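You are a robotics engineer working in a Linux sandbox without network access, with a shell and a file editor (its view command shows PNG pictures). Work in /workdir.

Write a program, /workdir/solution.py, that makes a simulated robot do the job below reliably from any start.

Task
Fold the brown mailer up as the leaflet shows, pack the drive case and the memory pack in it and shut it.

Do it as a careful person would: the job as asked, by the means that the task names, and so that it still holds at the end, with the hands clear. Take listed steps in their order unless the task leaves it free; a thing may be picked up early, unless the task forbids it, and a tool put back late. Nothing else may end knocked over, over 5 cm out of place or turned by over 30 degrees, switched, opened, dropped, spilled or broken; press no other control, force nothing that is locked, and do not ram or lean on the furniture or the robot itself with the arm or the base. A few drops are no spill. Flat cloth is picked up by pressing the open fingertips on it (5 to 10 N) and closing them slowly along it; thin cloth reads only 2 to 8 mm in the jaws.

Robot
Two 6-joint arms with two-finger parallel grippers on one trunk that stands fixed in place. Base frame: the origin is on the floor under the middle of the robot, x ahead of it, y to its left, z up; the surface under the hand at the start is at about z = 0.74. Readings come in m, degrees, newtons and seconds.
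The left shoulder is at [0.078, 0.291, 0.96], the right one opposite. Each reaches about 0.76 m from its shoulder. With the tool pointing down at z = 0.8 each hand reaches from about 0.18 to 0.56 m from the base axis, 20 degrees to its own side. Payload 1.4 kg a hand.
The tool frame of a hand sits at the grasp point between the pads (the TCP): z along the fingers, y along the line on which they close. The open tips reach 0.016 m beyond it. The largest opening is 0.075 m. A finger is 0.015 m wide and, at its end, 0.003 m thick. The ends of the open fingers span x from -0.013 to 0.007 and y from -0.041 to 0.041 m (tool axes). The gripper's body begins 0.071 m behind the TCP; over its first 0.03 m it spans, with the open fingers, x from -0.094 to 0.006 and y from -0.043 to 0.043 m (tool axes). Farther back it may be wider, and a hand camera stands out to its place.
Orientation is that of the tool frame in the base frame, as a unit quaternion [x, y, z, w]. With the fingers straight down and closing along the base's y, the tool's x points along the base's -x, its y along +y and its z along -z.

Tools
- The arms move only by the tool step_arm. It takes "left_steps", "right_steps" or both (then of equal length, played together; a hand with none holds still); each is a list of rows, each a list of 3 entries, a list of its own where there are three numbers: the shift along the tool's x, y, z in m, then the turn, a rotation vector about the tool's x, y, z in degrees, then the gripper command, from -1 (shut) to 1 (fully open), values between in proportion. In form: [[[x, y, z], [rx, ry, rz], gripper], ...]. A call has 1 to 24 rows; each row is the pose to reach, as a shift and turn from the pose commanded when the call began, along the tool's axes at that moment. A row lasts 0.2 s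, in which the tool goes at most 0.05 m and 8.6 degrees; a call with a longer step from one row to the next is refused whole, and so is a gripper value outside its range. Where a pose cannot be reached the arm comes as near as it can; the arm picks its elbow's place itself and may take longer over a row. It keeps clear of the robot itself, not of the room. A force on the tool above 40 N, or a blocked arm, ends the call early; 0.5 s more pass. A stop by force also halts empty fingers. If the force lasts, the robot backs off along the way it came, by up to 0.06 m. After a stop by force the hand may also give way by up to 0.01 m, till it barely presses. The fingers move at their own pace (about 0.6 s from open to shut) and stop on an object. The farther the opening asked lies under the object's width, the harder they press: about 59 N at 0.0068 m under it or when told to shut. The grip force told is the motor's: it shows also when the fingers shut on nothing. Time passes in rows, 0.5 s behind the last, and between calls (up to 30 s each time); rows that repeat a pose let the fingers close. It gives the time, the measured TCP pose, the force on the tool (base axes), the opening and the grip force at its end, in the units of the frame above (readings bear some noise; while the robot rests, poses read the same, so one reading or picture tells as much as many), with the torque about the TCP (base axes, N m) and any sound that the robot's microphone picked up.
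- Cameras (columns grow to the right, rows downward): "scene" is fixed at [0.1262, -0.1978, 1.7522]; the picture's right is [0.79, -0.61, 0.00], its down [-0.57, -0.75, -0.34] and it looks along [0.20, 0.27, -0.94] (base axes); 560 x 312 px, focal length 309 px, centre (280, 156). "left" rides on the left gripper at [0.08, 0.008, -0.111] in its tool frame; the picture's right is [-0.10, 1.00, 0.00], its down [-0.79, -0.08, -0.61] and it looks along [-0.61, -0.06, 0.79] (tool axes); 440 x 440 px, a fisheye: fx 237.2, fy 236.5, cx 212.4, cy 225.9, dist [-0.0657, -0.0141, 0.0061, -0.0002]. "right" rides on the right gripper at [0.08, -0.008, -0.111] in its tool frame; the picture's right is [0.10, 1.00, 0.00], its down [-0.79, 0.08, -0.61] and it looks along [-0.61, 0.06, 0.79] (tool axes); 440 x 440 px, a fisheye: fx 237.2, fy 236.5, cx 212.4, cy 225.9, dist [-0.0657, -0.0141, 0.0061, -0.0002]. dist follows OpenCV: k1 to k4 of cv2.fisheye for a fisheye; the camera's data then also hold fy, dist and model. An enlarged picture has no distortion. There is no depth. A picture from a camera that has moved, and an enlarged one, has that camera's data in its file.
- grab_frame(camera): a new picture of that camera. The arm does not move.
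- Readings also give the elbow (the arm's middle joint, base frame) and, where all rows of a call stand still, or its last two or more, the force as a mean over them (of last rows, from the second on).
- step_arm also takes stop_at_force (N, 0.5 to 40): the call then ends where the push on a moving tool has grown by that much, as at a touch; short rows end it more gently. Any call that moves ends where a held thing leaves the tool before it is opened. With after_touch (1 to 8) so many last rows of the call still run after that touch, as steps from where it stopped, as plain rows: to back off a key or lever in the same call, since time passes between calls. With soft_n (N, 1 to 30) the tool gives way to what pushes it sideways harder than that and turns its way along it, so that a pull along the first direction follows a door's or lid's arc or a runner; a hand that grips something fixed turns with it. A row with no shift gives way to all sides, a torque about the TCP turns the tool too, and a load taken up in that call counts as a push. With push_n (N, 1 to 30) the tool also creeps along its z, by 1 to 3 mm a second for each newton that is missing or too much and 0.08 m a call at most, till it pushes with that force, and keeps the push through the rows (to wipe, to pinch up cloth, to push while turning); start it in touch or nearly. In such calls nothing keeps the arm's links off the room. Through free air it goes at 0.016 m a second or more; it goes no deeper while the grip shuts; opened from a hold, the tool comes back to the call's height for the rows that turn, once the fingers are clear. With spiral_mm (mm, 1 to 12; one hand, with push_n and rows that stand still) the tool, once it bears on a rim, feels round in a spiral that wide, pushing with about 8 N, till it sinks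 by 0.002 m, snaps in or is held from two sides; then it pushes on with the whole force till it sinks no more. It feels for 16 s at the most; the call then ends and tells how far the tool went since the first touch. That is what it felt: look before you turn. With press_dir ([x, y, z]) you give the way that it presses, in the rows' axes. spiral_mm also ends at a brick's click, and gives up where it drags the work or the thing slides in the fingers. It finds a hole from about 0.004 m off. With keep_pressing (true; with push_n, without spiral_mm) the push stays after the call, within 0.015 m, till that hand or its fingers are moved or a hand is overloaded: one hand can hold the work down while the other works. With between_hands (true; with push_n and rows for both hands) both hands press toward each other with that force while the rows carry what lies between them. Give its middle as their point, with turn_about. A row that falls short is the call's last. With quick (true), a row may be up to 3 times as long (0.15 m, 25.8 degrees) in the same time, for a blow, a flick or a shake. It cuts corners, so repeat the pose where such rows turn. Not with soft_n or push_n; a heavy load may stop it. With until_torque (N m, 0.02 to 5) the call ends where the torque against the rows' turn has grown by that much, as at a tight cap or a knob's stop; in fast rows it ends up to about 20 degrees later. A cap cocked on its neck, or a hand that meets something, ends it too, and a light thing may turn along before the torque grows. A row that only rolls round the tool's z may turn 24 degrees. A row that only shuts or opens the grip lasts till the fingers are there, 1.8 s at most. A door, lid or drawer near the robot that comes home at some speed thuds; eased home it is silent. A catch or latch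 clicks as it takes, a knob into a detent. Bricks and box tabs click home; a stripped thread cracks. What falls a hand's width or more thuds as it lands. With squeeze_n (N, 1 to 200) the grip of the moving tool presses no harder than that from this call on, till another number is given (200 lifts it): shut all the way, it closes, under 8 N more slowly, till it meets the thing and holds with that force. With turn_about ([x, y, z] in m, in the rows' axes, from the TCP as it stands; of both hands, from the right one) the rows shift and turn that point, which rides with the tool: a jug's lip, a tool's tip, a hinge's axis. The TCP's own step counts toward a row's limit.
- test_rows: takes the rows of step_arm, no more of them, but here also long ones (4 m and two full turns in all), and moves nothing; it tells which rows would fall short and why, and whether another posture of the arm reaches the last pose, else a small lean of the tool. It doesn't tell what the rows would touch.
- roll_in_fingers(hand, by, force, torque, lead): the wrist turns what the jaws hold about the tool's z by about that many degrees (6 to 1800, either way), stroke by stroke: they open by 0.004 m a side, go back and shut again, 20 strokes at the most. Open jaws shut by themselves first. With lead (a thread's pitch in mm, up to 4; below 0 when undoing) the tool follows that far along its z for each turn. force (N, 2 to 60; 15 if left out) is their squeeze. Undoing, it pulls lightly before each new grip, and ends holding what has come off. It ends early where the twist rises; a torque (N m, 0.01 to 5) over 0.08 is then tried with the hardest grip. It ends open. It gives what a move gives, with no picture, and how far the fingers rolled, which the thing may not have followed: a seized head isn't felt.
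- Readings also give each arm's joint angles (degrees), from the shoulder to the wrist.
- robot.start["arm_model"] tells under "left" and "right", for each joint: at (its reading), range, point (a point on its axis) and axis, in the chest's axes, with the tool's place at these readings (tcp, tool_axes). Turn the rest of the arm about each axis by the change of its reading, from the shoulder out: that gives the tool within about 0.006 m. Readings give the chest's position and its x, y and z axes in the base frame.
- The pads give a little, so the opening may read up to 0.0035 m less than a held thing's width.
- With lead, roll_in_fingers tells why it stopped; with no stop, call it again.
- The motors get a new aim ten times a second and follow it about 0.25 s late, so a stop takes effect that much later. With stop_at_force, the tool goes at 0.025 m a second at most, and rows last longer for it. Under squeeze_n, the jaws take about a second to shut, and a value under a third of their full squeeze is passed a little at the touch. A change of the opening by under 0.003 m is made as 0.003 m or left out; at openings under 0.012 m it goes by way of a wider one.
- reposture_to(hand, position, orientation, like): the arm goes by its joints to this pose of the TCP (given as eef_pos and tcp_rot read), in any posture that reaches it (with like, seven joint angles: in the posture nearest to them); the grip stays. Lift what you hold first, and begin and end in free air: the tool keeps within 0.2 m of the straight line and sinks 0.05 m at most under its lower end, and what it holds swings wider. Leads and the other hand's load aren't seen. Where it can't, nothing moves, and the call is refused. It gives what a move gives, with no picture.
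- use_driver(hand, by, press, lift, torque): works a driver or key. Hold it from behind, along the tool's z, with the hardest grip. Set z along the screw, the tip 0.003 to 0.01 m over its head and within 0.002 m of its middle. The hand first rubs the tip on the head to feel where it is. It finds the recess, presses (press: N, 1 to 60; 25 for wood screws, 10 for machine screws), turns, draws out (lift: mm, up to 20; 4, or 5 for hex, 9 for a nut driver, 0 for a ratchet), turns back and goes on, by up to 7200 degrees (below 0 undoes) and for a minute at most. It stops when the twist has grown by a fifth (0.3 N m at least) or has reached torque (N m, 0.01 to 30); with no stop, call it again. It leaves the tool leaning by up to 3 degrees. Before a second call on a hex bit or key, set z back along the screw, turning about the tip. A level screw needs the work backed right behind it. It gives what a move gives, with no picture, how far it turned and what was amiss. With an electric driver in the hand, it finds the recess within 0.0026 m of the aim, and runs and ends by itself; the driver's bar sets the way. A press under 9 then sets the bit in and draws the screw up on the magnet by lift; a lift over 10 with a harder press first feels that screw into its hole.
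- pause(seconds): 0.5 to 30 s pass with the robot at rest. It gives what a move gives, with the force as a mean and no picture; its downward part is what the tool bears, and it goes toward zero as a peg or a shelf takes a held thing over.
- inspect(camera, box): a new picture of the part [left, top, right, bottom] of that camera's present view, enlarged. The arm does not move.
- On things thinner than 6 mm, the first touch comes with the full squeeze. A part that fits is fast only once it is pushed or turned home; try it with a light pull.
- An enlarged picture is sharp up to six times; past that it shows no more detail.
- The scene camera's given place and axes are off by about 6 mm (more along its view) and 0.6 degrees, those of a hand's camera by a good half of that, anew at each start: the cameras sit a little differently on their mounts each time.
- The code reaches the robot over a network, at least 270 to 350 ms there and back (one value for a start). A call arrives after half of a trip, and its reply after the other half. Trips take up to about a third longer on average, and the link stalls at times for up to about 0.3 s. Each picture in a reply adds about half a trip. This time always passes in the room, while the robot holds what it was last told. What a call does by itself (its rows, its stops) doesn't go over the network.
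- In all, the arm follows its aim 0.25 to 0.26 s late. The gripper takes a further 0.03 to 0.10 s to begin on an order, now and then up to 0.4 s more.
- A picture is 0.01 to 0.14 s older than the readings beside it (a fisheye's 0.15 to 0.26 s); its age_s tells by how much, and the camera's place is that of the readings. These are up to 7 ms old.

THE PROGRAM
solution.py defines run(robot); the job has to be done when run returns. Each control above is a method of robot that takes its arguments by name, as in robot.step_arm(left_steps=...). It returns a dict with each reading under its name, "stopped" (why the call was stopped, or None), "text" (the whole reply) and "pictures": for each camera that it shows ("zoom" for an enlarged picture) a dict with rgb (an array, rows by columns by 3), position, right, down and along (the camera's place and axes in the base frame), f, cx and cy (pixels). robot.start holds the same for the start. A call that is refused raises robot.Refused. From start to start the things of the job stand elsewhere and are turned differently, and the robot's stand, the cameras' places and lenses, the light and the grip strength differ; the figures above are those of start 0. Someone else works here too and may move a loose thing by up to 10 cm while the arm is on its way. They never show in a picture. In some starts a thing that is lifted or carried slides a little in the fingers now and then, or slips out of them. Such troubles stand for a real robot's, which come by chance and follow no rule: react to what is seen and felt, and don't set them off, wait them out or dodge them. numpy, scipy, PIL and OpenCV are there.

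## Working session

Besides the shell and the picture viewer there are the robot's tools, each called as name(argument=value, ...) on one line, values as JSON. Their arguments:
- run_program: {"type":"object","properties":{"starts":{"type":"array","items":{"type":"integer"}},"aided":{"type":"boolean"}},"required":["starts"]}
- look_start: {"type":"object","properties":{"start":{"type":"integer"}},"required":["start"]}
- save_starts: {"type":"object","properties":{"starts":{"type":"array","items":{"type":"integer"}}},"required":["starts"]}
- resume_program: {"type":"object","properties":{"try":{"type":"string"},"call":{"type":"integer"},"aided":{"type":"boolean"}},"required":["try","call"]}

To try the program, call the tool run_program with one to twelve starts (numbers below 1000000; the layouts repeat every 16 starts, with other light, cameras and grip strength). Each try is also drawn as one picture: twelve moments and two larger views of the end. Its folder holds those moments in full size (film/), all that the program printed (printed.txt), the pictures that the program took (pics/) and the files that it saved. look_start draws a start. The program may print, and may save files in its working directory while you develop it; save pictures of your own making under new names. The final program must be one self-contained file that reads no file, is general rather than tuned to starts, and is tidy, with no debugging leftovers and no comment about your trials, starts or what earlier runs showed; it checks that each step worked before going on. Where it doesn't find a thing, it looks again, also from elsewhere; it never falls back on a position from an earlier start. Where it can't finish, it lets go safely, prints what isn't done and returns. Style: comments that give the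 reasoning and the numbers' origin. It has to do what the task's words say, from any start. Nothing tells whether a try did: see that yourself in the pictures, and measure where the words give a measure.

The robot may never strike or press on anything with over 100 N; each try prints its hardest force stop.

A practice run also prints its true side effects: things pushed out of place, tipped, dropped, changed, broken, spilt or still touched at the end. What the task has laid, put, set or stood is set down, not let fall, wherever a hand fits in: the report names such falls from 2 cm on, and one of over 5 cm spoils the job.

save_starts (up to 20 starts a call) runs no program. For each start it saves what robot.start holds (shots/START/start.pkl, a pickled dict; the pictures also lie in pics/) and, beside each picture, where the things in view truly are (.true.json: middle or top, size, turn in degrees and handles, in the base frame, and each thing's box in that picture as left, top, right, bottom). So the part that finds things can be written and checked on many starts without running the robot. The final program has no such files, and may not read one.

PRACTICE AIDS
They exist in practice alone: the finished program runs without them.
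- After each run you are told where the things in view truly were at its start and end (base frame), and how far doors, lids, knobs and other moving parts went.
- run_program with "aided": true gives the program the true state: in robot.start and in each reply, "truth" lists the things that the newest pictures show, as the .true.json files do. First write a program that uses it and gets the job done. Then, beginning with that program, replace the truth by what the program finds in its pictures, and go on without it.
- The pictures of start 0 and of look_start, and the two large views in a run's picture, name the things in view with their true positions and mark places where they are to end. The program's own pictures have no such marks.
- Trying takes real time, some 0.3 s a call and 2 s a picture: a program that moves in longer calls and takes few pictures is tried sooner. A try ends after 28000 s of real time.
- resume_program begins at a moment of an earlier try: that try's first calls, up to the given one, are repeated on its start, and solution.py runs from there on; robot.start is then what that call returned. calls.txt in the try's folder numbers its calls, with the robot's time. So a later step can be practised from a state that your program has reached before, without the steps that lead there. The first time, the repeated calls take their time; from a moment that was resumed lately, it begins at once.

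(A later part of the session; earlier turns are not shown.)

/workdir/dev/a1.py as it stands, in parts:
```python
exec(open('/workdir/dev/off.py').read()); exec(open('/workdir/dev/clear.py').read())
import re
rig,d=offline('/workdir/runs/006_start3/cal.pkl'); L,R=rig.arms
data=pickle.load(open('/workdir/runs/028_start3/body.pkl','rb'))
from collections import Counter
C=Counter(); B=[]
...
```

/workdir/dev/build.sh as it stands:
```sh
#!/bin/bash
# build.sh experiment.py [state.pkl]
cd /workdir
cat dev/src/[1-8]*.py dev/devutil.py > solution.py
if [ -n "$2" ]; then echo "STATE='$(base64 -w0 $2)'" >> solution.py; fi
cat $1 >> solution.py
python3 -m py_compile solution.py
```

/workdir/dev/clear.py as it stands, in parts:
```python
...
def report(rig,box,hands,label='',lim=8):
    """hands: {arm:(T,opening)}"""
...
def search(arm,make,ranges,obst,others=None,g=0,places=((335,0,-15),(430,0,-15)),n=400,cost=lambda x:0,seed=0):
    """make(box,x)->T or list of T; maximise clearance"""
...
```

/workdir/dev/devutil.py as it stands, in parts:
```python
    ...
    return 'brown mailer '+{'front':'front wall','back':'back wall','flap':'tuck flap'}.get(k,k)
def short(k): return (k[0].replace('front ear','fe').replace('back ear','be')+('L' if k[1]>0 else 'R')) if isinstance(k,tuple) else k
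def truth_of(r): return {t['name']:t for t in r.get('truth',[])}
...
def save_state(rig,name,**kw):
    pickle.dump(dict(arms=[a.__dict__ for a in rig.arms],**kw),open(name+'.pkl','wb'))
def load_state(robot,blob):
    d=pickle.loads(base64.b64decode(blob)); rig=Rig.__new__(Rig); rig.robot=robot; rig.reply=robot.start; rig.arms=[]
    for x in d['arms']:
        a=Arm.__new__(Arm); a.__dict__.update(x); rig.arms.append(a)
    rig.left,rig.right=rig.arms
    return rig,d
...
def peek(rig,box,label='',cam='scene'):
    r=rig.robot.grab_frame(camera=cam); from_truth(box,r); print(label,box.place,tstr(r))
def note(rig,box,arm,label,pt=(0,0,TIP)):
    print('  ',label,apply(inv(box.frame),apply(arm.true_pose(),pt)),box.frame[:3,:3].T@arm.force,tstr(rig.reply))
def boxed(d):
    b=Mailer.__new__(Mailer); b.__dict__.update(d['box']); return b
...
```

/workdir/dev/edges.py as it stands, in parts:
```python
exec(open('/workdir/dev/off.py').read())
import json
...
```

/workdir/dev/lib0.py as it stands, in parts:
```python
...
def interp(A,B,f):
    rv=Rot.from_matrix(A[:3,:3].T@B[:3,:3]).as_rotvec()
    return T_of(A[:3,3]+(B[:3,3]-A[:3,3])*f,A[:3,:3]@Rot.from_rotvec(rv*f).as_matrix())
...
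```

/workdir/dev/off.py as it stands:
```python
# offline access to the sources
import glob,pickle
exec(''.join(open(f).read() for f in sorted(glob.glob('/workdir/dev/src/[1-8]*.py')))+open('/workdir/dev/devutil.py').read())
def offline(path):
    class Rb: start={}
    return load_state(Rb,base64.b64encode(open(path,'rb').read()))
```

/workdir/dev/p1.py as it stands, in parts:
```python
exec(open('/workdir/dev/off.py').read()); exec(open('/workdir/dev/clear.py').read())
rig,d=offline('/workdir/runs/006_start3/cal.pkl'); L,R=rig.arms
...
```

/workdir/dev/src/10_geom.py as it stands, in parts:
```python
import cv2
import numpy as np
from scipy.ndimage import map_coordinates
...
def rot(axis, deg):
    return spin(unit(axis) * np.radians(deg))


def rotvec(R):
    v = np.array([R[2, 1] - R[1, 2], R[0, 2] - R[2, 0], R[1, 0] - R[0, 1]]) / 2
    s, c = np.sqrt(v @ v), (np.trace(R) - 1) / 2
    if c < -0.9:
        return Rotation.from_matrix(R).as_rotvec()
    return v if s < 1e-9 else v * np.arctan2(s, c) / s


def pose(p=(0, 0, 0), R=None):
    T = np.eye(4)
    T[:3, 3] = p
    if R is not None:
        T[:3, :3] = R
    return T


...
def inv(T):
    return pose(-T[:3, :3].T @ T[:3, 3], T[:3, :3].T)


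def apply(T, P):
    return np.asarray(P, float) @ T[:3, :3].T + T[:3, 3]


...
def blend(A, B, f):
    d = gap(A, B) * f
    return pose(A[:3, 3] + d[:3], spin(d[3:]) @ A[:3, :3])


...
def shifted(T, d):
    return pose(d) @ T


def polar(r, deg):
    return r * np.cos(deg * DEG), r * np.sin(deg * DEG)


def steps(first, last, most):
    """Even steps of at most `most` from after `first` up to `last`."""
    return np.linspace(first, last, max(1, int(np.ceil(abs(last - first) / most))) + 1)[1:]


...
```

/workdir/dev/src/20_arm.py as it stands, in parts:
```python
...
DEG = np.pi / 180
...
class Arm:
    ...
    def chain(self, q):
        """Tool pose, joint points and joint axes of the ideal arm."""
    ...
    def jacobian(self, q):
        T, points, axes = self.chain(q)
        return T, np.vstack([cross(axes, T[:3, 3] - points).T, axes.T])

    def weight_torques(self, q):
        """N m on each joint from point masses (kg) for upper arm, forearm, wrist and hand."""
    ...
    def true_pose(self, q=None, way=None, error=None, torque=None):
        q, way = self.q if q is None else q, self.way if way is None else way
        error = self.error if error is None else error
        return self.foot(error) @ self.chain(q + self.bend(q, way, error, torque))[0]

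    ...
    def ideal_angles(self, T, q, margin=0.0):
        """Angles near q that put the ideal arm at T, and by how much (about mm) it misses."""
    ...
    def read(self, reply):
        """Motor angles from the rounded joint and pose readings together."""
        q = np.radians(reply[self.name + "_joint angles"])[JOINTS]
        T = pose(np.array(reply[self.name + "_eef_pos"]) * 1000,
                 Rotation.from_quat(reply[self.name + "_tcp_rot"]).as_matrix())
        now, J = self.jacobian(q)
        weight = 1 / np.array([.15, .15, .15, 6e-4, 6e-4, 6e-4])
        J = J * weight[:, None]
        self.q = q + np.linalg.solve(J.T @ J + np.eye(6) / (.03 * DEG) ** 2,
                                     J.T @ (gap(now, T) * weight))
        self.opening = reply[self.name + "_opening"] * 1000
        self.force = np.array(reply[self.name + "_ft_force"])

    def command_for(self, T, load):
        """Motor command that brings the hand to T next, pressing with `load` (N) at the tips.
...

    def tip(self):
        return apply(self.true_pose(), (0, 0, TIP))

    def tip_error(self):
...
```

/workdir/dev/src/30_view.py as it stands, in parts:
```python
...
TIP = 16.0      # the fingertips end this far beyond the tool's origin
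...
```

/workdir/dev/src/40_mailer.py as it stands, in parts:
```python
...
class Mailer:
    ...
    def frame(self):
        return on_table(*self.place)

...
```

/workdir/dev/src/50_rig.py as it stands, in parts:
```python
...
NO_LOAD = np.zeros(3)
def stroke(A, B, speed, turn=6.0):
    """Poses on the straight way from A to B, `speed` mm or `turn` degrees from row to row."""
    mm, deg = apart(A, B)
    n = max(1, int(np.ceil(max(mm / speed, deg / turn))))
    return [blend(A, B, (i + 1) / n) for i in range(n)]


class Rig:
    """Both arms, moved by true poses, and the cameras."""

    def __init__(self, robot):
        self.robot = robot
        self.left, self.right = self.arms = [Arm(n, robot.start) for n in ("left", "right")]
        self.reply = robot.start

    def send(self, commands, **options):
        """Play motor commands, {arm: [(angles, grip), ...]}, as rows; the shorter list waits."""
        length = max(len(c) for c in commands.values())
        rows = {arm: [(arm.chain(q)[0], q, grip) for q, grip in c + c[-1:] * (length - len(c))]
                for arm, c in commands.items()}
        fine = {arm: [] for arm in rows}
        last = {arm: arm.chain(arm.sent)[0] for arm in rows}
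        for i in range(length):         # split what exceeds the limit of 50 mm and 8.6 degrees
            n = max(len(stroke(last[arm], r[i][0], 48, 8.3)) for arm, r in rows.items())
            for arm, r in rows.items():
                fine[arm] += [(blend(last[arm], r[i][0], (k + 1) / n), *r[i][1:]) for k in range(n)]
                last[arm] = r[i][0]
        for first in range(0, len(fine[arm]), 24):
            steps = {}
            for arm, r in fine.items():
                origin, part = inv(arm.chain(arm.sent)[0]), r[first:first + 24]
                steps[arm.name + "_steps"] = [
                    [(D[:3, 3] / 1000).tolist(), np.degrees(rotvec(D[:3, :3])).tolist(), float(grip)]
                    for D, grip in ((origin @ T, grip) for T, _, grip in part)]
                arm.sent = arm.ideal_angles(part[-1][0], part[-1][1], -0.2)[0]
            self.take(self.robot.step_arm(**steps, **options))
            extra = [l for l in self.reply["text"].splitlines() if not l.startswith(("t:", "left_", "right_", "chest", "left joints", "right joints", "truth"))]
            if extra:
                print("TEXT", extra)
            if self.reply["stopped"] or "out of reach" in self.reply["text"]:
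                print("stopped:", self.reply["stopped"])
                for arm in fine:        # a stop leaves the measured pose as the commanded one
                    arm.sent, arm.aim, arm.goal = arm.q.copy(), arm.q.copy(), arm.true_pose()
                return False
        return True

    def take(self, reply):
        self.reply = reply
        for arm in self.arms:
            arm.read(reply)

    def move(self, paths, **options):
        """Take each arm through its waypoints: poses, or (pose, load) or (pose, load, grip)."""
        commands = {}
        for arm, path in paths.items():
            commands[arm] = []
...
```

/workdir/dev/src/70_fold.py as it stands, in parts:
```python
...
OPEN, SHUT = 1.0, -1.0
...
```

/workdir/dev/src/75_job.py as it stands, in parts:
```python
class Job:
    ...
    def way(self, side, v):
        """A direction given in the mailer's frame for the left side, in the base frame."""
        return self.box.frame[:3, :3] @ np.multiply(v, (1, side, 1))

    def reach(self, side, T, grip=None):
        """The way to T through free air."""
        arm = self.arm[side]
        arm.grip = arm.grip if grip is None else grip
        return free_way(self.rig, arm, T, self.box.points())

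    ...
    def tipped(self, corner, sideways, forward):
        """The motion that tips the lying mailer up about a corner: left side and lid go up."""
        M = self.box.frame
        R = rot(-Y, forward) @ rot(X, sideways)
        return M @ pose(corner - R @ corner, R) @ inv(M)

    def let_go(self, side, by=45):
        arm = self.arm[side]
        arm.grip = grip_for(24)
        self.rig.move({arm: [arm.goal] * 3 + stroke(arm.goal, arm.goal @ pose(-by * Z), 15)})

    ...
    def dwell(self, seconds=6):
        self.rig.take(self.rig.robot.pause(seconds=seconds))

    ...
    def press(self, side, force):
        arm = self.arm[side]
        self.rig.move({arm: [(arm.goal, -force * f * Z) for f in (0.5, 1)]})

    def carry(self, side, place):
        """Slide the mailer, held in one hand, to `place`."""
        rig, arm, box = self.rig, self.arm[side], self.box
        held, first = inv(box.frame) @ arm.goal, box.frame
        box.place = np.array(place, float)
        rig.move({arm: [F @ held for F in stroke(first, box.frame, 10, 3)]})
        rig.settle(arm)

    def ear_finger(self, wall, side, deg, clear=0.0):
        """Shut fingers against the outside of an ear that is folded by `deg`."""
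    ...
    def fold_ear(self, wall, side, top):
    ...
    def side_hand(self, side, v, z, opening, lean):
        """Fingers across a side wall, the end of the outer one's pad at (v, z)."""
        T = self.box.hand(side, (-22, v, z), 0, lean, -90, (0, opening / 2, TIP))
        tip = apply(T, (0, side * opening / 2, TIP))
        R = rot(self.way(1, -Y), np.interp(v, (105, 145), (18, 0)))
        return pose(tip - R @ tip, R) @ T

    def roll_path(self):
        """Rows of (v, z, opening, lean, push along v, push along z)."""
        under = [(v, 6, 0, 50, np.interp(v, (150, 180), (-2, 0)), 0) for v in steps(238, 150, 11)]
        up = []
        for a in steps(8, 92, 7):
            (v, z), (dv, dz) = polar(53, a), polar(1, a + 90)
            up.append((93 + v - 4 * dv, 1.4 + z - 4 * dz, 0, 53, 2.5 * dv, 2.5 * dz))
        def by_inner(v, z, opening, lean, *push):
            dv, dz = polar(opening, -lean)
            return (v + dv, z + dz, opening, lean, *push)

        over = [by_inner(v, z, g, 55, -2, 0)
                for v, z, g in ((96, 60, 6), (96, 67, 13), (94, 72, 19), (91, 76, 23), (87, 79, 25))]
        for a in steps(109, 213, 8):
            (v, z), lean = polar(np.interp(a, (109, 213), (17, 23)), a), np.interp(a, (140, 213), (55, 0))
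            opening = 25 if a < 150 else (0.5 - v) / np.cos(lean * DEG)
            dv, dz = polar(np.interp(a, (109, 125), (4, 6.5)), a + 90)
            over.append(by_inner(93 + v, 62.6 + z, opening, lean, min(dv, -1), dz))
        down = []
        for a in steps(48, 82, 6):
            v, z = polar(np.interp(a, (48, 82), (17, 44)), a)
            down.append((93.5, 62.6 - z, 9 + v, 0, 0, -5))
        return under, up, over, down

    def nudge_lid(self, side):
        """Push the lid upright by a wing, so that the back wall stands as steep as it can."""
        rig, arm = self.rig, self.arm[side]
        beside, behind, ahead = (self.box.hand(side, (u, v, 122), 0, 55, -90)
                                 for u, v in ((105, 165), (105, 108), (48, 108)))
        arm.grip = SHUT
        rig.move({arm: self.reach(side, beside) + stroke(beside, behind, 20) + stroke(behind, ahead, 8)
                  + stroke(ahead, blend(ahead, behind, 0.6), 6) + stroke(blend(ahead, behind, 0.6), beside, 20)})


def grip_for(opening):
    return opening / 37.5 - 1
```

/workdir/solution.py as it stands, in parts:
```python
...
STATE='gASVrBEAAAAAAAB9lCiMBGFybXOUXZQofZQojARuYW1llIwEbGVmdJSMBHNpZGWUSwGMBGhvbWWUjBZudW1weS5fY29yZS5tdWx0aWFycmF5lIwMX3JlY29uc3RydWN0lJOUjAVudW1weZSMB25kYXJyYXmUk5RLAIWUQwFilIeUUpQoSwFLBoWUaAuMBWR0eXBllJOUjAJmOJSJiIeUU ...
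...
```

```bash
cd /workdir; python3 - <<'E'
s=open('dev/src/50_rig.py').read()
a=s.index('    def send(self'); b=s.index('    def take(self')
s=s[:a]+'''    def send(self, commands, **options):
        """Play motor commands, {arm: [(angles, grip), ...]}; the shorter list waits at its end.

        Returns whether they were played to the end.
        """
        todo, length = dict(commands), max(map(len, commands.values()))
        done = 0
        while done < length:
            rows, origins, counts = self.rows(todo, done, length)
            self.take(self.robot.step_arm(**options, **{
                arm.name + "_steps": [[(D[:3, 3] / 1000).tolist(), (rotvec(D[:3, :3]) / DEG).tolist(), grip]
                                      for D, grip in ((inv(origins[arm]) @ T, g) for T, _, g in part)]
                for arm, part in rows.items()}))
            for arm, part in rows.items():
                arm.sent = arm.ideal_angles(*part[-1][:2], -0.2)[0]
            why = self.reply["stopped"] or ""
            if not why and "out of reach" not in self.reply["text"]:
                done = counts[-1]
                continue
            print("stopped:", why or self.reply["text"][-200:])
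            for arm in self.arms:       # a stop makes the measured poses the commanded ones
                todo.setdefault(arm, [(arm.sent, arm.grip)])
                arm.sent = arm.q.copy()
            if "left the tool" not in why:
                for arm in self.arms:
                    arm.aim, arm.goal, arm.load = arm.q.copy(), arm.true_pose(), NO_LOAD
                return False
            # Card that only brushed both open fingers counts as a held thing: just go on.
            done = ([done] + counts)[int(re.search(r"row (\\d+)", why)[1]) - 1]
            self.slipped = True
        return True

    @staticmethod
    def rows(commands, first, length):
        """Up to 24 rows within the limits of 50 mm and 8.6 degrees, from command `first` on.

        Also returns the poses they begin from and, for each row, how many commands it completes.
        """
        origins = {arm: arm.chain(arm.sent)[0] for arm in commands}
        rows, counts, last = {arm: [] for arm in commands}, [], dict(origins)
        for i in range(first, min(length, first + 24)):
            now = {arm: c[min(i, len(c) - 1)] for arm, c in commands.items()}
            ends = {arm: arm.chain(q)[0] for arm, (q, _) in now.items()}
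            n = max(len(stroke(last[arm], ends[arm], 48, 8.3)) for arm in now)
            for arm, (q, grip) in now.items():
                rows[arm] += [(blend(last[arm], ends[arm], (k + 1) / n), q, float(grip)) for k in range(n)]
            counts, last = counts + [i] * (n - 1) + [i + 1], ends
        return {arm: part[:24] for arm, part in rows.items()}, origins, counts[:24]

'''+s[b:]
s=s.replace('''        self.reply = reply
        for arm in self.arms:''','''        self.reply = reply
        heard = re.search(r"heard: .*", reply["text"])
        if heard:
            print(heard[0])
            self.clicks += heard[0].count("click")
        for arm in self.arms:''')
s=s.replace('''    """Both arms, moved by true poses, and the cameras."""
''','''    """Both arms, moved by true poses, and the cameras."""
    clicks, slipped = 0, False
''')
open('dev/src/50_rig.py','w').write(s)
s=open('dev/src/10_geom.py').read()
s=s.replace('import cv2\n','import re\n\nimport cv2\n'); open('dev/src/10_geom.py','w').write(s)
s=open('dev/src/75_job.py').read()
a=s.index('    def roll_path(self'); b=s.index('    def nudge_lid')
s=s[:a]+'''    def side_rows(self, side, rows):
        """Waypoints from rows of (v, z, opening, lean, push along v, push along z)."""
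        return [(self.side_hand(side, *row[:4]), self.way(side, (0, *row[4:])), grip_for(row[2]))
                for row in rows]

    def get_under_side(self, side):
        """Slide the shut fingers along the table till they are under the outer wall."""
        rig, arm = self.rig, self.arm[side]
        first = self.side_hand(side, 238, 6, 0, 50)
        over = shifted(first, 60 * Z)
        rig.move({arm: self.reach(side, over, SHUT) + stroke(over, first, 15) + self.side_rows(side, [
            (v, 6, 0, 50, np.interp(v, (150, 180), (-2, 0)), 0) for v in steps(238, 150, 11)])})

    def roll_side(self, side):
        rig, arm, box = self.rig, self.arm[side], self.box
        up = []
        for a in steps(8, 92, 7):
            (v, z), (dv, dz) = polar(53, a), polar(1, a + 90)
            up.append((93 + v - 4 * dv, 1.4 + z - 4 * dz, 0, 53, 2.5 * dv, 2.5 * dz))
        rig.move({arm: self.side_rows(side, up)})
        self.dwell(3); peek(rig,box,'up',arm.name)

        def by_inner(v, z, opening, lean, *push):
            dv, dz = polar(opening, -lean)
            return (v + dv, z + dz, opening, lean, *push)

        over = [by_inner(v, z, g, 55, -2, 0)
                for v, z, g in ((96, 60, 6), (96, 67, 13), (94, 72, 19), (91, 76, 23), (87, 79, 25))]
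        for a in steps(109, 213, 8):
            (v, z), lean = polar(np.interp(a, (109, 213), (17, 23)), a), np.interp(a, (140, 213), (55, 0))
            opening = 25 if a < 150 else (0.5 - v) / np.cos(lean * DEG)
            dv, dz = polar(np.interp(a, (109, 125), (4, 6.5)), a + 90)
            over.append(by_inner(93 + v, 62.6 + z, opening, lean, min(dv, -1), dz))
        for i in range(0,len(over),6):
            rig.move({arm: self.side_rows(side, over[i:i+6])}); note(rig,box,arm,i,(0,side*arm.opening/2,TIP))
        deep = self.side_hand(side, 95, 17, 32, 0)
        rig.move({arm: [(T, NO_LOAD, grip_for(32)) for T in stroke(arm.goal, deep, 6)]})
        note(rig,box,arm,'deep',(0,side*arm.opening/2,TIP))
        rig.move({arm: [(self.side_hand(side, 95, 17, g, 0), NO_LOAD, SHUT) for g in (24, 15, 9, 9, 9)]})
        note(rig,box,arm,f'shut {arm.opening}')

    def click_tabs(self, side):
        rig, arm, heard = self.rig, self.arm[side], self.rig.clicks

        def rocked(deg, torque, force):
            T = self.side_hand(side, 95 + 0.8 * deg, 17, 9 + 0.8 * deg, -deg)
            return T, np.r_[-force * Z, torque * side * self.way(1, X)]

        rig.move({arm: [rocked(0, 0, f) for f in (0, 0, 5, 10, 15, 20)]}, squeeze_n=18)
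        for deg, torque in ((1, 0.5), (2, 0.9), (4, 1.0), (6, 1.0), (9, 1.0)):
            rig.move({arm: [rocked(deg, torque, 20)] * 2})
            note(rig,self.box,arm,deg)
            if rig.clicks > heard:
                break
        rig.move({arm: [rocked(0, torque * f, 20 * f) for f in (0.7, 0.4, 0, 0)]})
        rig.move({arm: [arm.goal] * 2}, squeeze_n=200)
        return rig.clicks > heard

'''+s[b:]
open('dev/src/75_job.py','w').write(s)
E
cat > dev/e29.py <<'E'
def run(robot):
    rig,d=load_state(robot,STATE); L,R=rig.arms; box=boxed(d); J=Job(rig,box)
    J.get_under_side(1); print(R.force)
    J.roll_side(1); print(R.force)
    print(J.click_tabs(1)); print(R.force)
    J.press(-1,0); J.let_go(-1,70); peek(rig,box,'left done')
    J.carry(1,(420,0,0)); J.press(1,10); peek(rig,box,'moved')
    save_state(rig,'s4',box=box.__dict__)
E
cat > dev/p8.py <<'E'
exec(open('/workdir/dev/off.py').read()); exec(open('/workdir/dev/clear.py').read())
rig,d=offline('/workdir/runs/047_start3/s4.pkl'); L,R=rig.arms; box=boxed(d); J=Job(rig,box)
box.fold.update({(k,1):90 for k in ('outer','top','inner','front ear','back ear')})
H=J.side_hand(1,95,17,9,0)
report(rig,box,{L:(H,9),R:(R.goal,3)},'hold')
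report(rig,box,{L:(H,9),R:(R.goal@pose(-70*Z),24)},'out')
for w,top in (('back',146),('front',134)):
  for a in (0,45,90,120,top):
    box.fold[w+' ear',-1]=a
    report(rig,box,{L:(H,9),R:(J.ear_finger(w,-1,a),0)},f'{w} {a}')
  box.fold[w+' ear',-1]=84
E
python3 dev/p8.py
```

```text
hold | L q=[34, 35, 107, 20, 99, 33] tip(feL:3,outerL:1,innerL:0) fing(feL:3,outerL:1,topL:0,innerL:0) | R q=[31, 28, 115, 18, 64, -55] tip(front:0) fing(front:0) | hands 49 links 63
out | L q=[34, 35, 107, 20, 99, 33] tip(feL:3,outerL:1,innerL:0) fing(feL:3,outerL:1,topL:0,innerL:0) | R q=[26, 18, 113, 32, 62, -60] | hands 99 links 75
back 0 | L q=[34, 35, 107, 20, 99, 33] tip(feL:3,outerL:1,innerL:0) fing(feL:3,outerL:1,topL:0,innerL:0) | R q=[5, 70, 57, 58, 41, -10] tip(beR:0) fing(beR:0) | hands 201 links 225
back 45 | L q=[34, 35, 107, 20, 99, 33] tip(feL:3,outerL:1,innerL:0) fing(feL:3,outerL:1,topL:0,innerL:0) | R q=[4, 51, 96, 18, 42, 16] tip(beR:0) fing(beR:2) | hands 188 links 210
back 90 | L q=[34, 35, 107, 20, 99, 33] tip(feL:3,outerL:1,innerL:0) fing(feL:3,outerL:1,topL:0,innerL:0) | R q=[9, 42, 120, -16, 50, 43] tip(beR:0) fing(beR:6) | hands 164 links 182
back 120 | L q=[34, 35, 107, 20, 99, 33] tip(feL:3,outerL:1,innerL:0) fing(feL:3,outerL:1,topL:0,innerL:0) | R q=[14, 40, 129, -32, 60, 59] tip(beR:2) | hands 141 links 159
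back 146 | L q=[34, 35, 107, 20, 99, 33] tip(feL:3,outerL:1,innerL:0) fing(feL:3,outerL:1,topL:0,innerL:0) | R q=[20, 39, 133, -42, 73, 74] tip(beR:2) fing(beR:7) body(feR:0) | hands 97 links 138
front 0 | L q=[34, 35, 107, 20, 99, 33] tip(feL:3,outerL:1,innerL:0) fing(feL:3,outerL:1,topL:0,innerL:0) | R q=[14, 22, 137, -3, 49, -62] tip(feR:1) fing(feR:1) | hands 149 links 158
front 45 | L q=[34, 35, 107, 20, 99, 33] tip(feL:3,outerL:1,innerL:0) fing(feL:3,outerL:1,topL:0,innerL:0) | R q=[14, 26, 130, 0, 49, -62] tip(feR:0) fing(feR:0) | hands 141 links 148
front 90 | L q=[34, 35, 107, 20, 99, 33] tip(feL:3,outerL:1,innerL:0) fing(feL:3,outerL:1,topL:0,innerL:0) | R q=[17, 29, 125, -1, 50, -58] tip(feR:0) fing(feR:0) | hands 117 links 126
front 120 | L q=[34, 35, 107, 20, 99, 33] tip(feL:3,outerL:1,innerL:0) fing(feL:3,outerL:1,topL:0,innerL:0) | R q=[21, 30, 124, -3, 52, -54] tip(feR:0) fing(feR:0) | hands 95 links 106
front 134 | L q=[34, 35, 107, 20, 99, 33] tip(feL:3,outerL:1,innerL:0) fing(feL:3,outerL:1,topL:0,innerL:0) | R q=[22, 30, 124, -5, 53, -52] tip(feR:0) fing(feR:0) | hands 85 links 99
```

```bash
cd /workdir; cat > dev/e29.py <<'E'
def run(robot):
    rig,d=load_state(robot,STATE); L,R=rig.arms; box=boxed(d); J=Job(rig,box)
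    J.get_under_side(1); print(R.force)
    J.roll_side(1); print(R.force)
    print(J.click_tabs(1)); print(R.force)
    J.press(-1,0); J.let_go(-1,70); peek(rig,box,'left done')
    J.carry(1,(420,0,0)); J.press(1,10); peek(rig,box,'moved')
    save_state(rig,'s4',box=box.__dict__)
    J.fold_ear('back',-1,146); peek(rig,box,'back ear')
    J.fold_ear('front',-1,134); peek(rig,box,'front ear')
    flat=L.goal; high=J.tipped(np.array([0,94,0]),-12,0)@flat
    rig.move({L:[flat]+stroke(flat,high,12,3)}); peek(rig,box,'tipped'); box.place=np.array([420.,0,0])
    J.get_under_side(-1)
    rig.move({L:stroke(high,flat,12,2)}); J.press(1,12); peek(rig,box,'down')
    save_state(rig,'s5',box=box.__dict__)
    J.roll_side(-1)
    print(J.click_tabs(-1)); peek(rig,box,'right done')
    save_state(rig,'s6',box=box.__dict__)
E
dev/build.sh dev/e29.py runs/046_start3/s3.pkl
```

```text
(no output)
```

resume_program(try="046_start3", call=123, aided=true)

```text
start 3: the program ran to its end; ended at 434 s after 60 calls; force stops 1, the hardest at 40 N; side effects: mailer left side is still touched; mailer left inner is still touched; mailer right side is still touched; mailer right inner is still touched; picture: runs/053_start3/film.png
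truly, at the start (base frame, m): brown mailer middle [0.383, -0.011, 0.741], turned -83.0 degrees; drive case middle [0.408, 0.301, 0.748], turned -161.0 degrees; brown mailer inside top [0.387, -0.011, 0.743], turned -83.0 degrees; memory pack middle [0.384, -0.375, 0.748], turned -52.0 degrees; brown mailer right inner wall middle [0.408, -0.201, 0.741], turned to 0.0 degrees (shut 90.0, open 0.0); brown mailer right wall top middle [0.404, -0.168, 0.741], turned to 0.0 degrees (shut 90.0, open 0.0); brown mailer right front ear middle [0.316, -0.135, 0.741], turned to -0.0 degrees (shut 90.0, open 0.0); brown mailer right outer wall middle [0.4, -0.134, 0.741], turned to -0.0 degrees (shut 90.0, open 0.0); brown mailer left front ear middle [0.286, 0.091, 0.741], turned to -0.0 degrees (shut 90.0, open 0.0); brown mailer right back ear middle [0.481, -0.113, 0.741], turned to 0.0 degrees (shut 90.0, open 0.0); brown mailer left outer wall middle [0.367, 0.112, 0.741], turned to -0.0 degrees (shut 90.0, open 0.0); brown mailer left wall top middle [0.363, 0.145, 0.741], turned to 0.0 degrees (shut 90.0, open 0.0); brown mailer left inner wall middle [0.358, 0.178, 0.741], turned to 0.0 degrees (shut 90.0, open 0.0); brown mailer front wall middle [0.3, -0.022, 0.741], turned to 0.0 degrees (shut 90.0, open 0.0); brown mailer back wall middle [0.467, 0.0, 0.741], turned to -0.0 degrees (shut 90.0, open 0.0); brown mailer left back ear middle [0.451, 0.112, 0.741], turned to 0.0 degrees (shut 90.0, open 0.0)
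truly, at the end (base frame, m): brown mailer middle [0.435, 0.008, 0.742], turned -89.0 degrees; drive case middle [0.408, 0.301, 0.748], turned -161.0 degrees; brown mailer inside top [0.439, 0.008, 0.743], turned -89.0 degrees; memory pack middle [0.384, -0.375, 0.748], turned -52.0 degrees; brown mailer left front ear middle [0.404, 0.098, 0.77], turned to 89.9 degrees (shut 90.0, open 0.0); brown mailer left inner wall middle [0.434, 0.095, 0.773], turned to 99.1 degrees (shut 90.0, open 0.0); brown mailer left outer wall middle [0.434, 0.101, 0.772], turned to 90.4 degrees (shut 90.0, open 0.0); brown mailer right front ear middle [0.406, -0.082, 0.77], turned to 90.0 degrees (shut 90.0, open 0.0); brown mailer left wall top middle [0.434, 0.097, 0.803], turned to 81.4 degrees (shut 90.0, open 0.0); brown mailer right outer wall middle [0.436, -0.085, 0.772], turned to 90.4 degrees (shut 90.0, open 0.0); brown mailer right back ear middle [0.467, -0.082, 0.771], turned to 90.0 degrees (shut 90.0, open 0.0); brown mailer front wall middle [0.381, 0.008, 0.772], turned to 90.7 degrees (shut 90.0, open 0.0); brown mailer right inner wall middle [0.435, -0.059, 0.828], turned to 3.5 degrees (shut 90.0, open 0.0); brown mailer left lid wing middle [0.49, 0.113, 0.855], turned to 1.3 degrees (shut 90.0, open 0.0); brown mailer back wall middle [0.49, 0.009, 0.772], turned to 88.0 degrees (shut 90.0, open 0.0); brown mailer right lid wing middle [0.493, -0.096, 0.855], turned to 0.0 degrees (shut 90.0, open 0.0)
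truly, parts that move: brown mailer right inner wall turns from 90 (shut) to 0 (open) degrees: 0 at the start, 0 to 10.9 on the way, 3.5 at the end; brown mailer right wall top turns from 90 (shut) to 0 (open) degrees: 0 at the start, 0 to 63.2 on the way, 42.2 at the end; brown mailer right front ear turns from 90 (shut) to 0 (open) degrees: -0 at the start, -10 to 146 on the way, 90 at the end; brown mailer right outer wall turns from 90 (shut) to 0 (open) degrees: -0 at the start, -0.4 to 90.5 on the way, 90.4 at the end; brown mailer left front ear turns from 90 (shut) to 0 (open) degrees: -0 at the start, -0 to 93.3 on the way, 89.9 at the end; brown mailer right back ear turns from 90 (shut) to 0 (open) degrees: 0 at the start, -10.5 to 143.3 on the way, 90 at the end; brown mailer left outer wall turns from 90 (shut) to 0 (open) degrees: -0 at the start, -0 to 90.5 on the way, 90.4 at the end; brown mailer left wall top turns from 90 (shut) to 0 (open) degrees: 0 at the start, 0 to 95.9 on the way, 81.4 at the end
0 wingL=1 feR=145 beR=83
front ear [422.9  -2.9   0.9] [433 -5 742 y1 t1] front=91 feL=90 beL=90 outerL=90 topL=81 innerL=100 wingL=1 feR=85
tipped [421.7  -0.5   0. ] [432 -2 761 y0 t12] front=91 back=88 feL=90 beL=90 outerL=90 topL=81 innerL=100 wingL=1 feR=85 beR=83
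down [423.9   6.1   0.6] [434 4 741 y0 t0] front=91 back=88 feL=90 beL=90 outerL=90 topL=81 innerL=100 wingL=1 feR=85 beR=83 outerR=28 topR=9 innerR=8
up [423.9   6.1   0.6] [434 4 741 y0 t0] front=91 feL=90 outerL=90 topL=81 innerL=100 wingL=1 feR=90 beR=90 outerR=90 topR=1 innerR=1
   0 [ -24.2 -104.9   51.2] [ 0.3 -6.2  1. ] [434 6 741 y1 t0] front=91 feL=90 outerL=90 topL=81 innerL=99 wingL=1 feR=90 beR=90 outerR=90 topR=10 innerR=3
   6 [ -16.9 -112.4   53.6] [-0.9 -9.  10.3] [434 6 741 y1 t0] front=91 feL=90 outerL=90 topL=81 innerL=99 wingL=1 feR=90 beR=90 outerR=90 topR=10 innerR=2
   12 [ -29.6 -117.2   43.8] [-1.2 -6.2  4.2] [434 6 741 y1 t0] front=91 feL=90 outerL=90 topL=81 innerL=99 wingL=1 feR=90 beR=90 outerR=90 topR=19 innerR=9
   deep [ -28.7 -131.    39.3] [ -3.4 -11.6  16.9] [434 7 741 y1 t0] front=91 feL=90 outerL=90 topL=81 innerL=99 wingL=1 feR=90 beR=90 outerR=90 topR=29 innerR=2
   shut 0.0 [ -24.1 -104.    23.3] [ 0.4 -2.6  5. ] [434 7 741 y1 t0] front=91 feL=90 outerL=90 topL=81 innerL=99 wingL=1 feR=90 beR=90 outerR=90 topR=27 innerR=10
stopped: stopped in row 6 (right hand): the force on the tool passed its limit at 40 N (the readings are from after the stop); the commanded pose is now the measured one
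   1 [ -49.8 -118.8   -1.4] [ 1.3 -1.9  9.3] [434 7 742 y0 t0] front=91 back=88 feL=90 outerL=90 topL=81 innerL=99 wingL=1 feR=90 beR=90 outerR=90 topR=42 innerR=10
   2 [ -51.  -121.8   -1.2] [-1.1 -2.2 13.4] [434 7 742 y0 t0] front=91 back=88 feL=90 outerL=90 topL=81 innerL=99 wingL=1 feR=90 beR=90 outerR=90 topR=46 innerR=10
   4 [ -51.4 -124.7   -1.2] [ 0.1 -3.  13.1] [434 7 742 y0 t0] front=91 back=88 feL=90 outerL=90 topL=81 innerL=99 wingL=1 feR=90 beR=90 outerR=90 topR=50 innerR=10
   6 [ -52.7 -127.6   -1.2] [ 0.3 -2.5 14.6] [434 8 742 y0 t0] front=91 back=88 feL=90 outerL=90 topL=81 innerL=99 wingL=1 feR=90 beR=90 outerR=90 topR=56 innerR=10
   9 [ -54.4 -131.5   -0.8] [-0.5 -4.  14.5] [434 8 742 y0 t0] front=91 back=88 feL=90 outerL=90 topL=81 innerL=99 wingL=1 feR=90 beR=90 outerR=90 topR=63 innerR=9
False
right done [424.9   9.9   0.9] [435 8 742 y1 t0] front=91 back=88 feL=90 outerL=90 topL=81 innerL=99 wingL=1 feR=90 beR=90 outerR=90 topR=42 innerR=4
```

```bash
cd /workdir; cat runs/053_start3/printed.txt | cut -c1-200 | head -40
```

```text
[ 0.5 -0.5 12.9]
up [419.8  -4.7  -0.1] [430 -6 742 y0 t0] front=91 back=85 feL=89 beL=89 outerL=85 topL=6 innerL=27 wingL=1 feR=-10 beR=-10
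   0 [-26.  102.3  53. ] [1.  4.2 1.3] [430 -7 741 y0 t0] front=91 back=85 feL=90 beL=90 outerL=90 topL=12 innerL=28 wingL=1 feR=-10 beR=-10
   6 [-28.  100.8  51.8] [-0.4  2.5  4.5] [430 -7 741 y0 t0] front=91 back=85 feL=93 beL=92 outerL=90 topL=59 innerL=36 wingL=1 feR=-10 beR=-10
   12 [-30.5  92.9  44.3] [-2.1  1.7  4.3] [430 -7 741 y0 t0] front=91 back=85 feL=90 beL=90 outerL=90 topL=94 innerL=54 wingL=1 feR=-10 beR=-10
   deep [-19.9  93.3  22.2] [-0.2  0.7  2.4] [430 -7 741 y0 t0] front=91 back=85 feL=90 beL=89 outerL=90 topL=96 innerL=55 wingL=1 feR=-10 beR=-10
   shut 8.4 [-19.5  87.8  22.8] [ 0.7 -1.8  2.7] [430 -8 742 y-1 t0] front=91 back=86 feL=90 beL=90 outerL=90 topL=70 innerL=110 wingL=1 feR=-10 beR=-10
[ 0.7  0.7 14.9]
heard: click, click
   1 [-22.4  91.5  17.2] [-1.6 -2.  20.9] [430 -8 741 y0 t0] front=91 back=86 feL=90 beL=90 outerL=90 topL=81 innerL=100 wingL=1 feR=-10 beR=-10
True
[-0.1  0.8 12.8]
left done [420.   -5.9  -0.5] [430 -8 741 y-1 t0] front=91 back=88 feL=90 beL=90 outerL=90 topL=81 innerL=100 wingL=1 feR=-10
moved [422.   -4.9   0.3] [432 -7 743 y0 t1] front=91 back=88 feL=90 beL=90 outerL=90 topL=81 innerL=100 wingL=1 feR=-10
   45.0 [  29.1 -118.3   14.8] [ 3.  -1.4 -0.5] [431 -6 743 y0 t1] front=91 feL=90 beL=90 outerL=90 topL=81 innerL=100 feR=-10 beR=49
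   90.0 [ 15.  -93.4  16.3] [ 1.3 -1.4 -2. ] [431 -6 743 y0 t1] front=91 feL=90 beL=90 outerL=90 topL=81 innerL=100 feR=-10 beR=89
   146.0 [ 26.6 -57.4  16.9] [-0.1 -1.3 -0.1] [432 -6 743 y0 t1] front=91 back=88 feL=90 beL=90 outerL=90 topL=81 innerL=100 feR=-10 beR=143
   dwelt [ 26.5 -57.3  17.1] [ 0.7 -1.   0. ] [432 -6 743 y0 t1] front=91 back=88 feL=90 beL=90 outerL=90 topL=81 innerL=100 feR=-10 beR=143
back ear [422.   -4.    0.2] [432 -6 743 y0 t1] front=91 feL=90 beL=90 outerL=90 topL=81 innerL=100 feR=-10 beR=83
   45.0 [ -34.7 -118.4   28. ] [-1.7 -1.1  0.4] [433 -5 743 y1 t1] front=91 feL=90 beL=90 outerL=90 topL=81 innerL=100 wingL=1 feR=38 beR=83
   90.0 [-20.9 -94.   28.3] [-0.6 -2.   1.1] [433 -5 743 y1 t1] front=91 feL=90 beL=90 outerL=90 topL=81 innerL=100 wingL=1 feR=90 beR=83
   134.0 [-25.2 -60.4  27.5] [ 3.  -1.6 -1.6] [433 -5 743 y1 t1] front=91 back=88 feL=90 beL=90 outerL=90 topL=81 innerL=100 wingL=1 feR=146 beR=83
   dwelt [-25.4 -60.4  27.2] [ 2.3 -0.2 -0.9] [433 -5 743 y1 t1] front=91 back=88 feL=90 beL=90 outerL=90 topL=81 innerL=100 wingL=1 feR=145 beR=83
front ear [422.9  -2.9   0.9] [433 -5 742 y1 t1] front=91 feL=90 beL=90 outerL=90 topL=81 innerL=100 wingL=1 feR=85
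tipped [421.7  -0.5   0. ] [432 -2 761 y0 t12] front=91 back=88 feL=90 beL=90 outerL=90 topL=81 innerL=100 wingL=1 feR=85 beR=83
down [423.9   6.1   0.6] [434 4 741 y0 t0] front=91 back=88 feL=90 beL=90 outerL=90 topL=81 innerL=100 wingL=1 feR=85 beR=83 outerR=28 topR=9 innerR=8
up [423.9   6.1   0.6] [434 4 741 y0 t0] front=91 feL=90 outerL=90 topL=81 innerL=100 wingL=1 feR=90 beR=90 outerR=90 topR=1 innerR=1
   0 [ -24.2 -104.9   51.2] [ 0.3 -6.2  1. ] [434 6 741 y1 t0] front=91 feL=90 outerL=90 topL=81 innerL=99 wingL=1 feR=90 beR=90 outerR=90 topR=10 innerR=3
   6 [ -16.9 -112.4   53.6] [-0.9 -9.  10.3] [434 6 741 y1 t0] front=91 feL=90 outerL=90 topL=81 innerL=99 wingL=1 feR=90 beR=90 outerR=90 topR=10 innerR=2
   12 [ -29.6 -117.2   43.8] [-1.2 -6.2  4.2] [434 6 741 y1 t0] front=91 feL=90 outerL=90 topL=81 innerL=99 wingL=1 feR=90 beR=90 outerR=90 topR=19 innerR=9
   deep [ -28.7 -131.    39.3] [ -3.4 -11.6  16.9] [434 7 741 y1 t0] front=91 feL=90 outerL=90 topL=81 innerL=99 wingL=1 feR=90 beR=90 outerR=90 topR=29 innerR=2
   shut 0.0 [ -24.1 -104.    23.3] [ 0.4 -2.6  5. ] [434 7 741 y1 t0] front=91 feL=90 outerL=90 topL=81 innerL=99 wingL=1 feR=90 beR=90 outerR=90 topR=27 innerR=10
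stopped: stopped in row 6 (right hand): the force on the tool passed its limit at 40 N (the readings are from after the stop); the commanded pose is now the measured one
   1 [ -49.8 -118.8   -1.4] [ 1.3 -1.9  9.3] [434 7 742 y0 t0] front=91 back=88 feL=90 outerL=90 topL=81 innerL=99 wingL=1 feR=90 beR=90 outerR=90 topR=42 innerR=10
   2 [ -51.  -121.8   -1.2] [-1.1 -2.2 13.4] [434 7 742 y0 t0] front=91 back=88 feL=90 outerL=90 topL=81 innerL=99 wingL=1 feR=90 beR=90 outerR=90 topR=46 innerR=10
   4 [ -51.4 -124.7   -1.2] [ 0.1 -3.  13.1] [434 7 742 y0 t0] front=91 back=88 feL=90 outerL=90 topL=81 innerL=99 wingL=1 feR=90 beR=90 outerR=90 topR=50 innerR=10
   6 [ -52.7 -127.6   -1.2] [ 0.3 -2.5 14.6] [434 8 742 y0 t0] front=91 back=88 feL=90 outerL=90 topL=81 innerL=99 wingL=1 feR=90 beR=90 outerR=90 topR=56 innerR=10
   9 [ -54.4 -131.5   -0.8] [-0.5 -4.  14.5] [434 8 742 y0 t0] front=91 back=88 feL=90 outerL=90 topL=81 innerL=99 wingL=1 feR=90 beR=90 outerR=90 topR=63 innerR=9
False
right done [424.9   9.9   0.9] [435 8 742 y1 t0] front=91 back=88 feL=90 outerL=90 topL=81 innerL=99 wingL=1 feR=90 beR=90 outerR=90 topR=42 innerR=4
```

```bash
cd /workdir; python3 - <<'E'
s=open('dev/src/20_arm.py').read()
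s=s.replace('''        self.force = np.array(reply[self.name + "_ft_force"])
''','''        self.force = np.array(reply[self.name + "_ft_force"])
        self.torque = np.array(reply[self.name + "_ft_torque"])
''')
s=s.replace('''    def tip(self):
        return apply(self.true_pose(), (0, 0, TIP))
''','''    def loaded_pose(self):
        """The true pose, with the sag from what the hand now presses on."""
        pushed = self.jacobian(self.q)[1].T @ np.r_[self.force / 1000, self.torque]
        return self.true_pose(torque=self.weight_torques(self.q) + pushed)

    def tip(self):
        return apply(self.true_pose(), (0, 0, TIP))
''')
open('dev/src/20_arm.py','w').write(s)
s=open('dev/src/75_job.py').read()
a=s.index('        over = [by_inner(v, z, g, 55, -2, 0)'); b=s.index('        for i in range(0,len(over),6)')
s=s[:a]+'''        rig.move({arm: self.side_rows(side, [
            by_inner(96, z, g, 55, -2, 1.3) for z, g in ((60, 6), (68, 14), (75, 20), (81, 25), (86, 29), (86, 29))])})
        note(rig,box,arm,'risen',(0,-side*arm.opening/2,TIP))
        over = []
        for a in steps(84, 215, 8):
            (v, z), lean = polar(23, a), np.interp(a, (140, 215), (55, 0))
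            opening = 29 if a < 150 else (0.5 - v) / np.cos(lean * DEG)
            dv, dz = polar(np.interp(a, (84, 110), (3, 6.5)), a + 90)
            over.append(by_inner(93 + v, 62.6 + z, opening, lean, min(dv, -1), dz))
'''+s[b:]
s=s.replace('''for i in range(0,len(over),6):
            rig.move({arm: self.side_rows(side, over[i:i+6])}); note(rig,box,arm,i,(0,side*arm.opening/2,TIP))''','''for i in range(0,len(over),4):
            rig.move({arm: self.side_rows(side, over[i:i+4])}); note(rig,box,arm,i,(0,-side*arm.opening/2,TIP))''')
s=s.replace('''    def click_tabs(self''','''    def follow(self, side):
        """Take the mailer's place from the hand that clamps one of its double walls."""
        box, T = self.box, self.arm[side].loaded_pose()
        across = T[:2, 1] * np.sign(T[:2, 1] @ box.frame[:2, 1])
        at = apply(T, (0, 0, -8))
        u = apply(inv(box.frame), at)[0]
        yaw = np.arctan2(-across[0], across[1]) / DEG
        box.place = np.r_[(at - rot(Z, yaw) @ (u, side * 89.8, 0))[:2], yaw]
        print('follow',box.place,u)

    def click_tabs(self''')
s=s.replace('''        note(rig,box,arm,f'shut {arm.opening}')
''','''        note(rig,box,arm,f'shut {arm.opening}')
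        return 7 < arm.opening < 10.5
''')
open('dev/src/75_job.py','w').write(s)
E
grep -n grab runs/053_start3/calls.txt | tail -8
cat > dev/e30.py <<'E'
def run(robot):
    rig,d=load_state(robot,STATE); L,R=rig.arms; box=boxed(d); J=Job(rig,box); rig.take(robot.start)
    print(box.place); J.follow(1)
    if J.roll_side(-1):
        print(J.click_tabs(-1))
    J.follow(1); J.follow(-1); peek(rig,box,'right done')
    J.press(1,0); J.follow(1); J.follow(-1); peek(rig,box,'right done')
    save_state(rig,'s6',box=box.__dict__)
E
dev/build.sh dev/e30.py runs/053_start3/s5.pkl
```

```text
139:139 340.2 s grab_frame
145:145 346.5 s grab_frame
152:152 368.4 s grab_frame
159:159 388.6 s grab_frame
161:161 391.0 s grab_frame
166:166 401.8 s grab_frame
169:169 409.6 s grab_frame
183:183 433.4 s grab_frame
```

resume_program(try="053_start3", call=166, aided=true)

```text
start 3: the program ran to its end; ended at 434 s after 18 calls; force stops 0; side effects: mailer right side is still touched; mailer right inner is still touched; mailer left side is still touched; mailer left inner is still touched; picture: runs/054_start3/film.png
truly, at the start (base frame, m): brown mailer middle [0.383, -0.011, 0.741], turned -83.0 degrees; drive case middle [0.408, 0.301, 0.748], turned -161.0 degrees; brown mailer inside top [0.387, -0.011, 0.743], turned -83.0 degrees; memory pack middle [0.384, -0.375, 0.748], turned -52.0 degrees; brown mailer right inner wall middle [0.408, -0.201, 0.741], turned to 0.0 degrees (shut 90.0, open 0.0); brown mailer right wall top middle [0.404, -0.168, 0.741], turned to 0.0 degrees (shut 90.0, open 0.0); brown mailer right front ear middle [0.316, -0.135, 0.741], turned to -0.0 degrees (shut 90.0, open 0.0); brown mailer right outer wall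 middle [0.4, -0.134, 0.741], turned to -0.0 degrees (shut 90.0, open 0.0); brown mailer left front ear middle [0.286, 0.091, 0.741], turned to -0.0 degrees (shut 90.0, open 0.0); brown mailer right back ear middle [0.481, -0.113, 0.741], turned to 0.0 degrees (shut 90.0, open 0.0); brown mailer left outer wall middle [0.367, 0.112, 0.741], turned to -0.0 degrees (shut 90.0, open 0.0); brown mailer left wall top middle [0.363, 0.145, 0.741], turned to 0.0 degrees (shut 90.0, open 0.0); brown mailer left inner wall middle [0.358, 0.178, 0.741], turned to 0.0 degrees (shut 90.0, open 0.0); brown mailer front wall middle [0.3, -0.022, 0.741], turned to 0.0 degrees (shut 90.0, open 0.0); brown mailer back wall middle [0.467, 0.0, 0.741], turned to -0.0 degrees (shut 90.0, open 0.0); brown mailer left back ear middle [0.451, 0.112, 0.741], turned to 0.0 degrees (shut 90.0, open 0.0)
truly, at the end (base frame, m): brown mailer middle [0.434, 0.006, 0.741], turned -89.0 degrees; drive case middle [0.408, 0.301, 0.748], turned -161.0 degrees; brown mailer inside top [0.438, 0.006, 0.743], turned -89.0 degrees; memory pack middle [0.384, -0.375, 0.748], turned -52.0 degrees; brown mailer left front ear middle [0.403, 0.096, 0.77], turned to 89.9 degrees (shut 90.0, open 0.0); brown mailer right front ear middle [0.405, -0.084, 0.77], turned to 89.5 degrees (shut 90.0, open 0.0); brown mailer right inner wall middle [0.435, -0.081, 0.774], turned to 99.6 degrees (shut 90.0, open 0.0); brown mailer right outer wall middle [0.435, -0.087, 0.772], turned to 89.7 degrees (shut 90.0, open 0.0); brown mailer left inner wall middle [0.433, 0.093, 0.773], turned to 99.1 degrees (shut 90.0, open 0.0); brown mailer left outer wall middle [0.433, 0.099, 0.772], turned to 90.4 degrees (shut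 90.0, open 0.0); brown mailer right wall top middle [0.435, -0.084, 0.803], turned to 80.9 degrees (shut 90.0, open 0.0); brown mailer left wall top middle [0.433, 0.096, 0.803], turned to 81.4 degrees (shut 90.0, open 0.0); brown mailer left back ear middle [0.464, 0.097, 0.771], turned to 89.9 degrees (shut 90.0, open 0.0); brown mailer front wall middle [0.38, 0.006, 0.772], turned to 90.6 degrees (shut 90.0, open 0.0); brown mailer right lid wing middle [0.492, -0.098, 0.855], turned to 0.0 degrees (shut 90.0, open 0.0); brown mailer left lid wing middle [0.489, 0.111, 0.855], turned to 1.3 degrees (shut 90.0, open 0.0)
truly, parts that move: brown mailer right inner wall turns from 90 (shut) to 0 (open) degrees: 0 at the start, 0 to 106.1 on the way, 99.6 at the end; brown mailer right wall top turns from 90 (shut) to 0 (open) degrees: 0 at the start, 0 to 99.6 on the way, 80.9 at the end; brown mailer right front ear turns from 90 (shut) to 0 (open) degrees: -0 at the start, -10 to 146 on the way, 89.5 at the end; brown mailer right outer wall turns from 90 (shut) to 0 (open) degrees: -0 at the start, -0.4 to 90.4 on the way, 89.7 at the end; brown mailer left front ear turns from 90 (shut) to 0 (open) degrees: -0 at the start, -0 to 93.3 on the way, 89.9 at the end; brown mailer right back ear turns from 90 (shut) to 0 (open) degrees: 0 at the start, -10.5 to 143.3 on the way, 89.5 at the end; brown mailer left outer wall turns from 90 (shut) to 0 (open) degrees: -0 at the start, -0 to 90.5 on the way, 90.4 at the end; brown mailer left wall top turns from 90 (shut) to 0 (open) degrees: 0 at the start, 0 to 95.9 on the way, 81.4 at the end
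[423.9   6.1   0.6]
follow [423.9   4.3   0.6] -27.901241194106547
up [423.9   6.1   0.6] [434 4 741 y0 t0] front=91 feL=90 beL=90 outerL=90 topL=81 innerL=100 feR=90 beR=90 outerR=90 topR=1 innerR=1
   risen [-29.2 -90.7  90.1] [ 0.   0.3 -1. ] [434 6 741 y1 t0] front=91 feL=90 beL=90 outerL=90 topL=81 innerL=99 feR=90 beR=90 outerR=90 topR=4 innerR=2
   0 [-34.1 -77.9  83.8] [-0.8 -4.6  2.5] [434 6 741 y1 t0] front=91 feL=90 beL=90 outerL=90 topL=81 innerL=99 feR=90 beR=90 outerR=90 topR=24 innerR=12
   4 [-33.8 -73.6  73.3] [ 0.8 -3.2  3.1] [434 6 741 y1 t0] front=91 feL=90 beL=90 outerL=90 topL=81 innerL=99 feR=90 beR=90 outerR=90 topR=52 innerR=12
   8 [-33.8 -71.8  57. ] [0.1 0.5 4.1] [434 6 741 y1 t0] front=91 feL=90 beL=90 outerL=90 topL=81 innerL=99 feR=90 beR=90 outerR=90 topR=99 innerR=10
   12 [-31.6 -73.4  50. ] [-2.8 -3.1  6.9] [434 6 741 y1 t0] front=91 feL=90 beL=90 outerL=90 topL=81 innerL=99 feR=90 beR=90 outerR=90 topR=100 innerR=37
   16 [-31.3 -73.   48.1] [-2.7 -2.5  6.1] [434 6 741 y1 t0] front=91 feL=90 beL=90 outerL=90 topL=81 innerL=99 feR=90 beR=90 outerR=90 topR=100 innerR=41
   deep [-18.5 -93.6  24. ] [0.3 0.3 3.3] [434 6 741 y1 t0] front=91 feL=90 beL=90 outerL=90 topL=81 innerL=99 feR=89 beR=89 outerR=89 topR=98 innerR=52
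   shut 8.8 [-18.5 -88.2  23.9] [1.3 1.8 2.5] [434 6 741 y1 t0] front=91 feL=90 beL=90 outerL=90 topL=81 innerL=99 feR=90 beR=90 outerR=90 topR=74 innerR=106
heard: click, click
   1 [-21.6 -90.9  19.9] [-0.1  0.9 20.1] [434 6 741 y1 t0] front=91 feL=90 beL=90 outerL=90 topL=81 innerL=99 feR=90 beR=90 outerR=90 topR=81 innerR=100
True
follow [424.4   4.9   0.9] -27.960687261368093
follow [424.3   8.    0.9] -25.608373695844364
right done [423.9   8.1   0.9] [434 6 741 y1 t0] front=91 back=88 feL=90 beL=90 outerL=90 topL=81 innerL=99 wingL=1 outerR=90 topR=81 innerR=100
follow [424.2   6.9   1.1] -28.350708501273857
follow [424.5   7.2   0.9] -25.78831273027572
right done [423.9   8.1   0.9] [434 6 741 y1 t0] front=91 back=88 feL=90 beL=90 outerL=90 topL=81 innerL=99 wingL=1 outerR=90 topR=81 innerR=100
```

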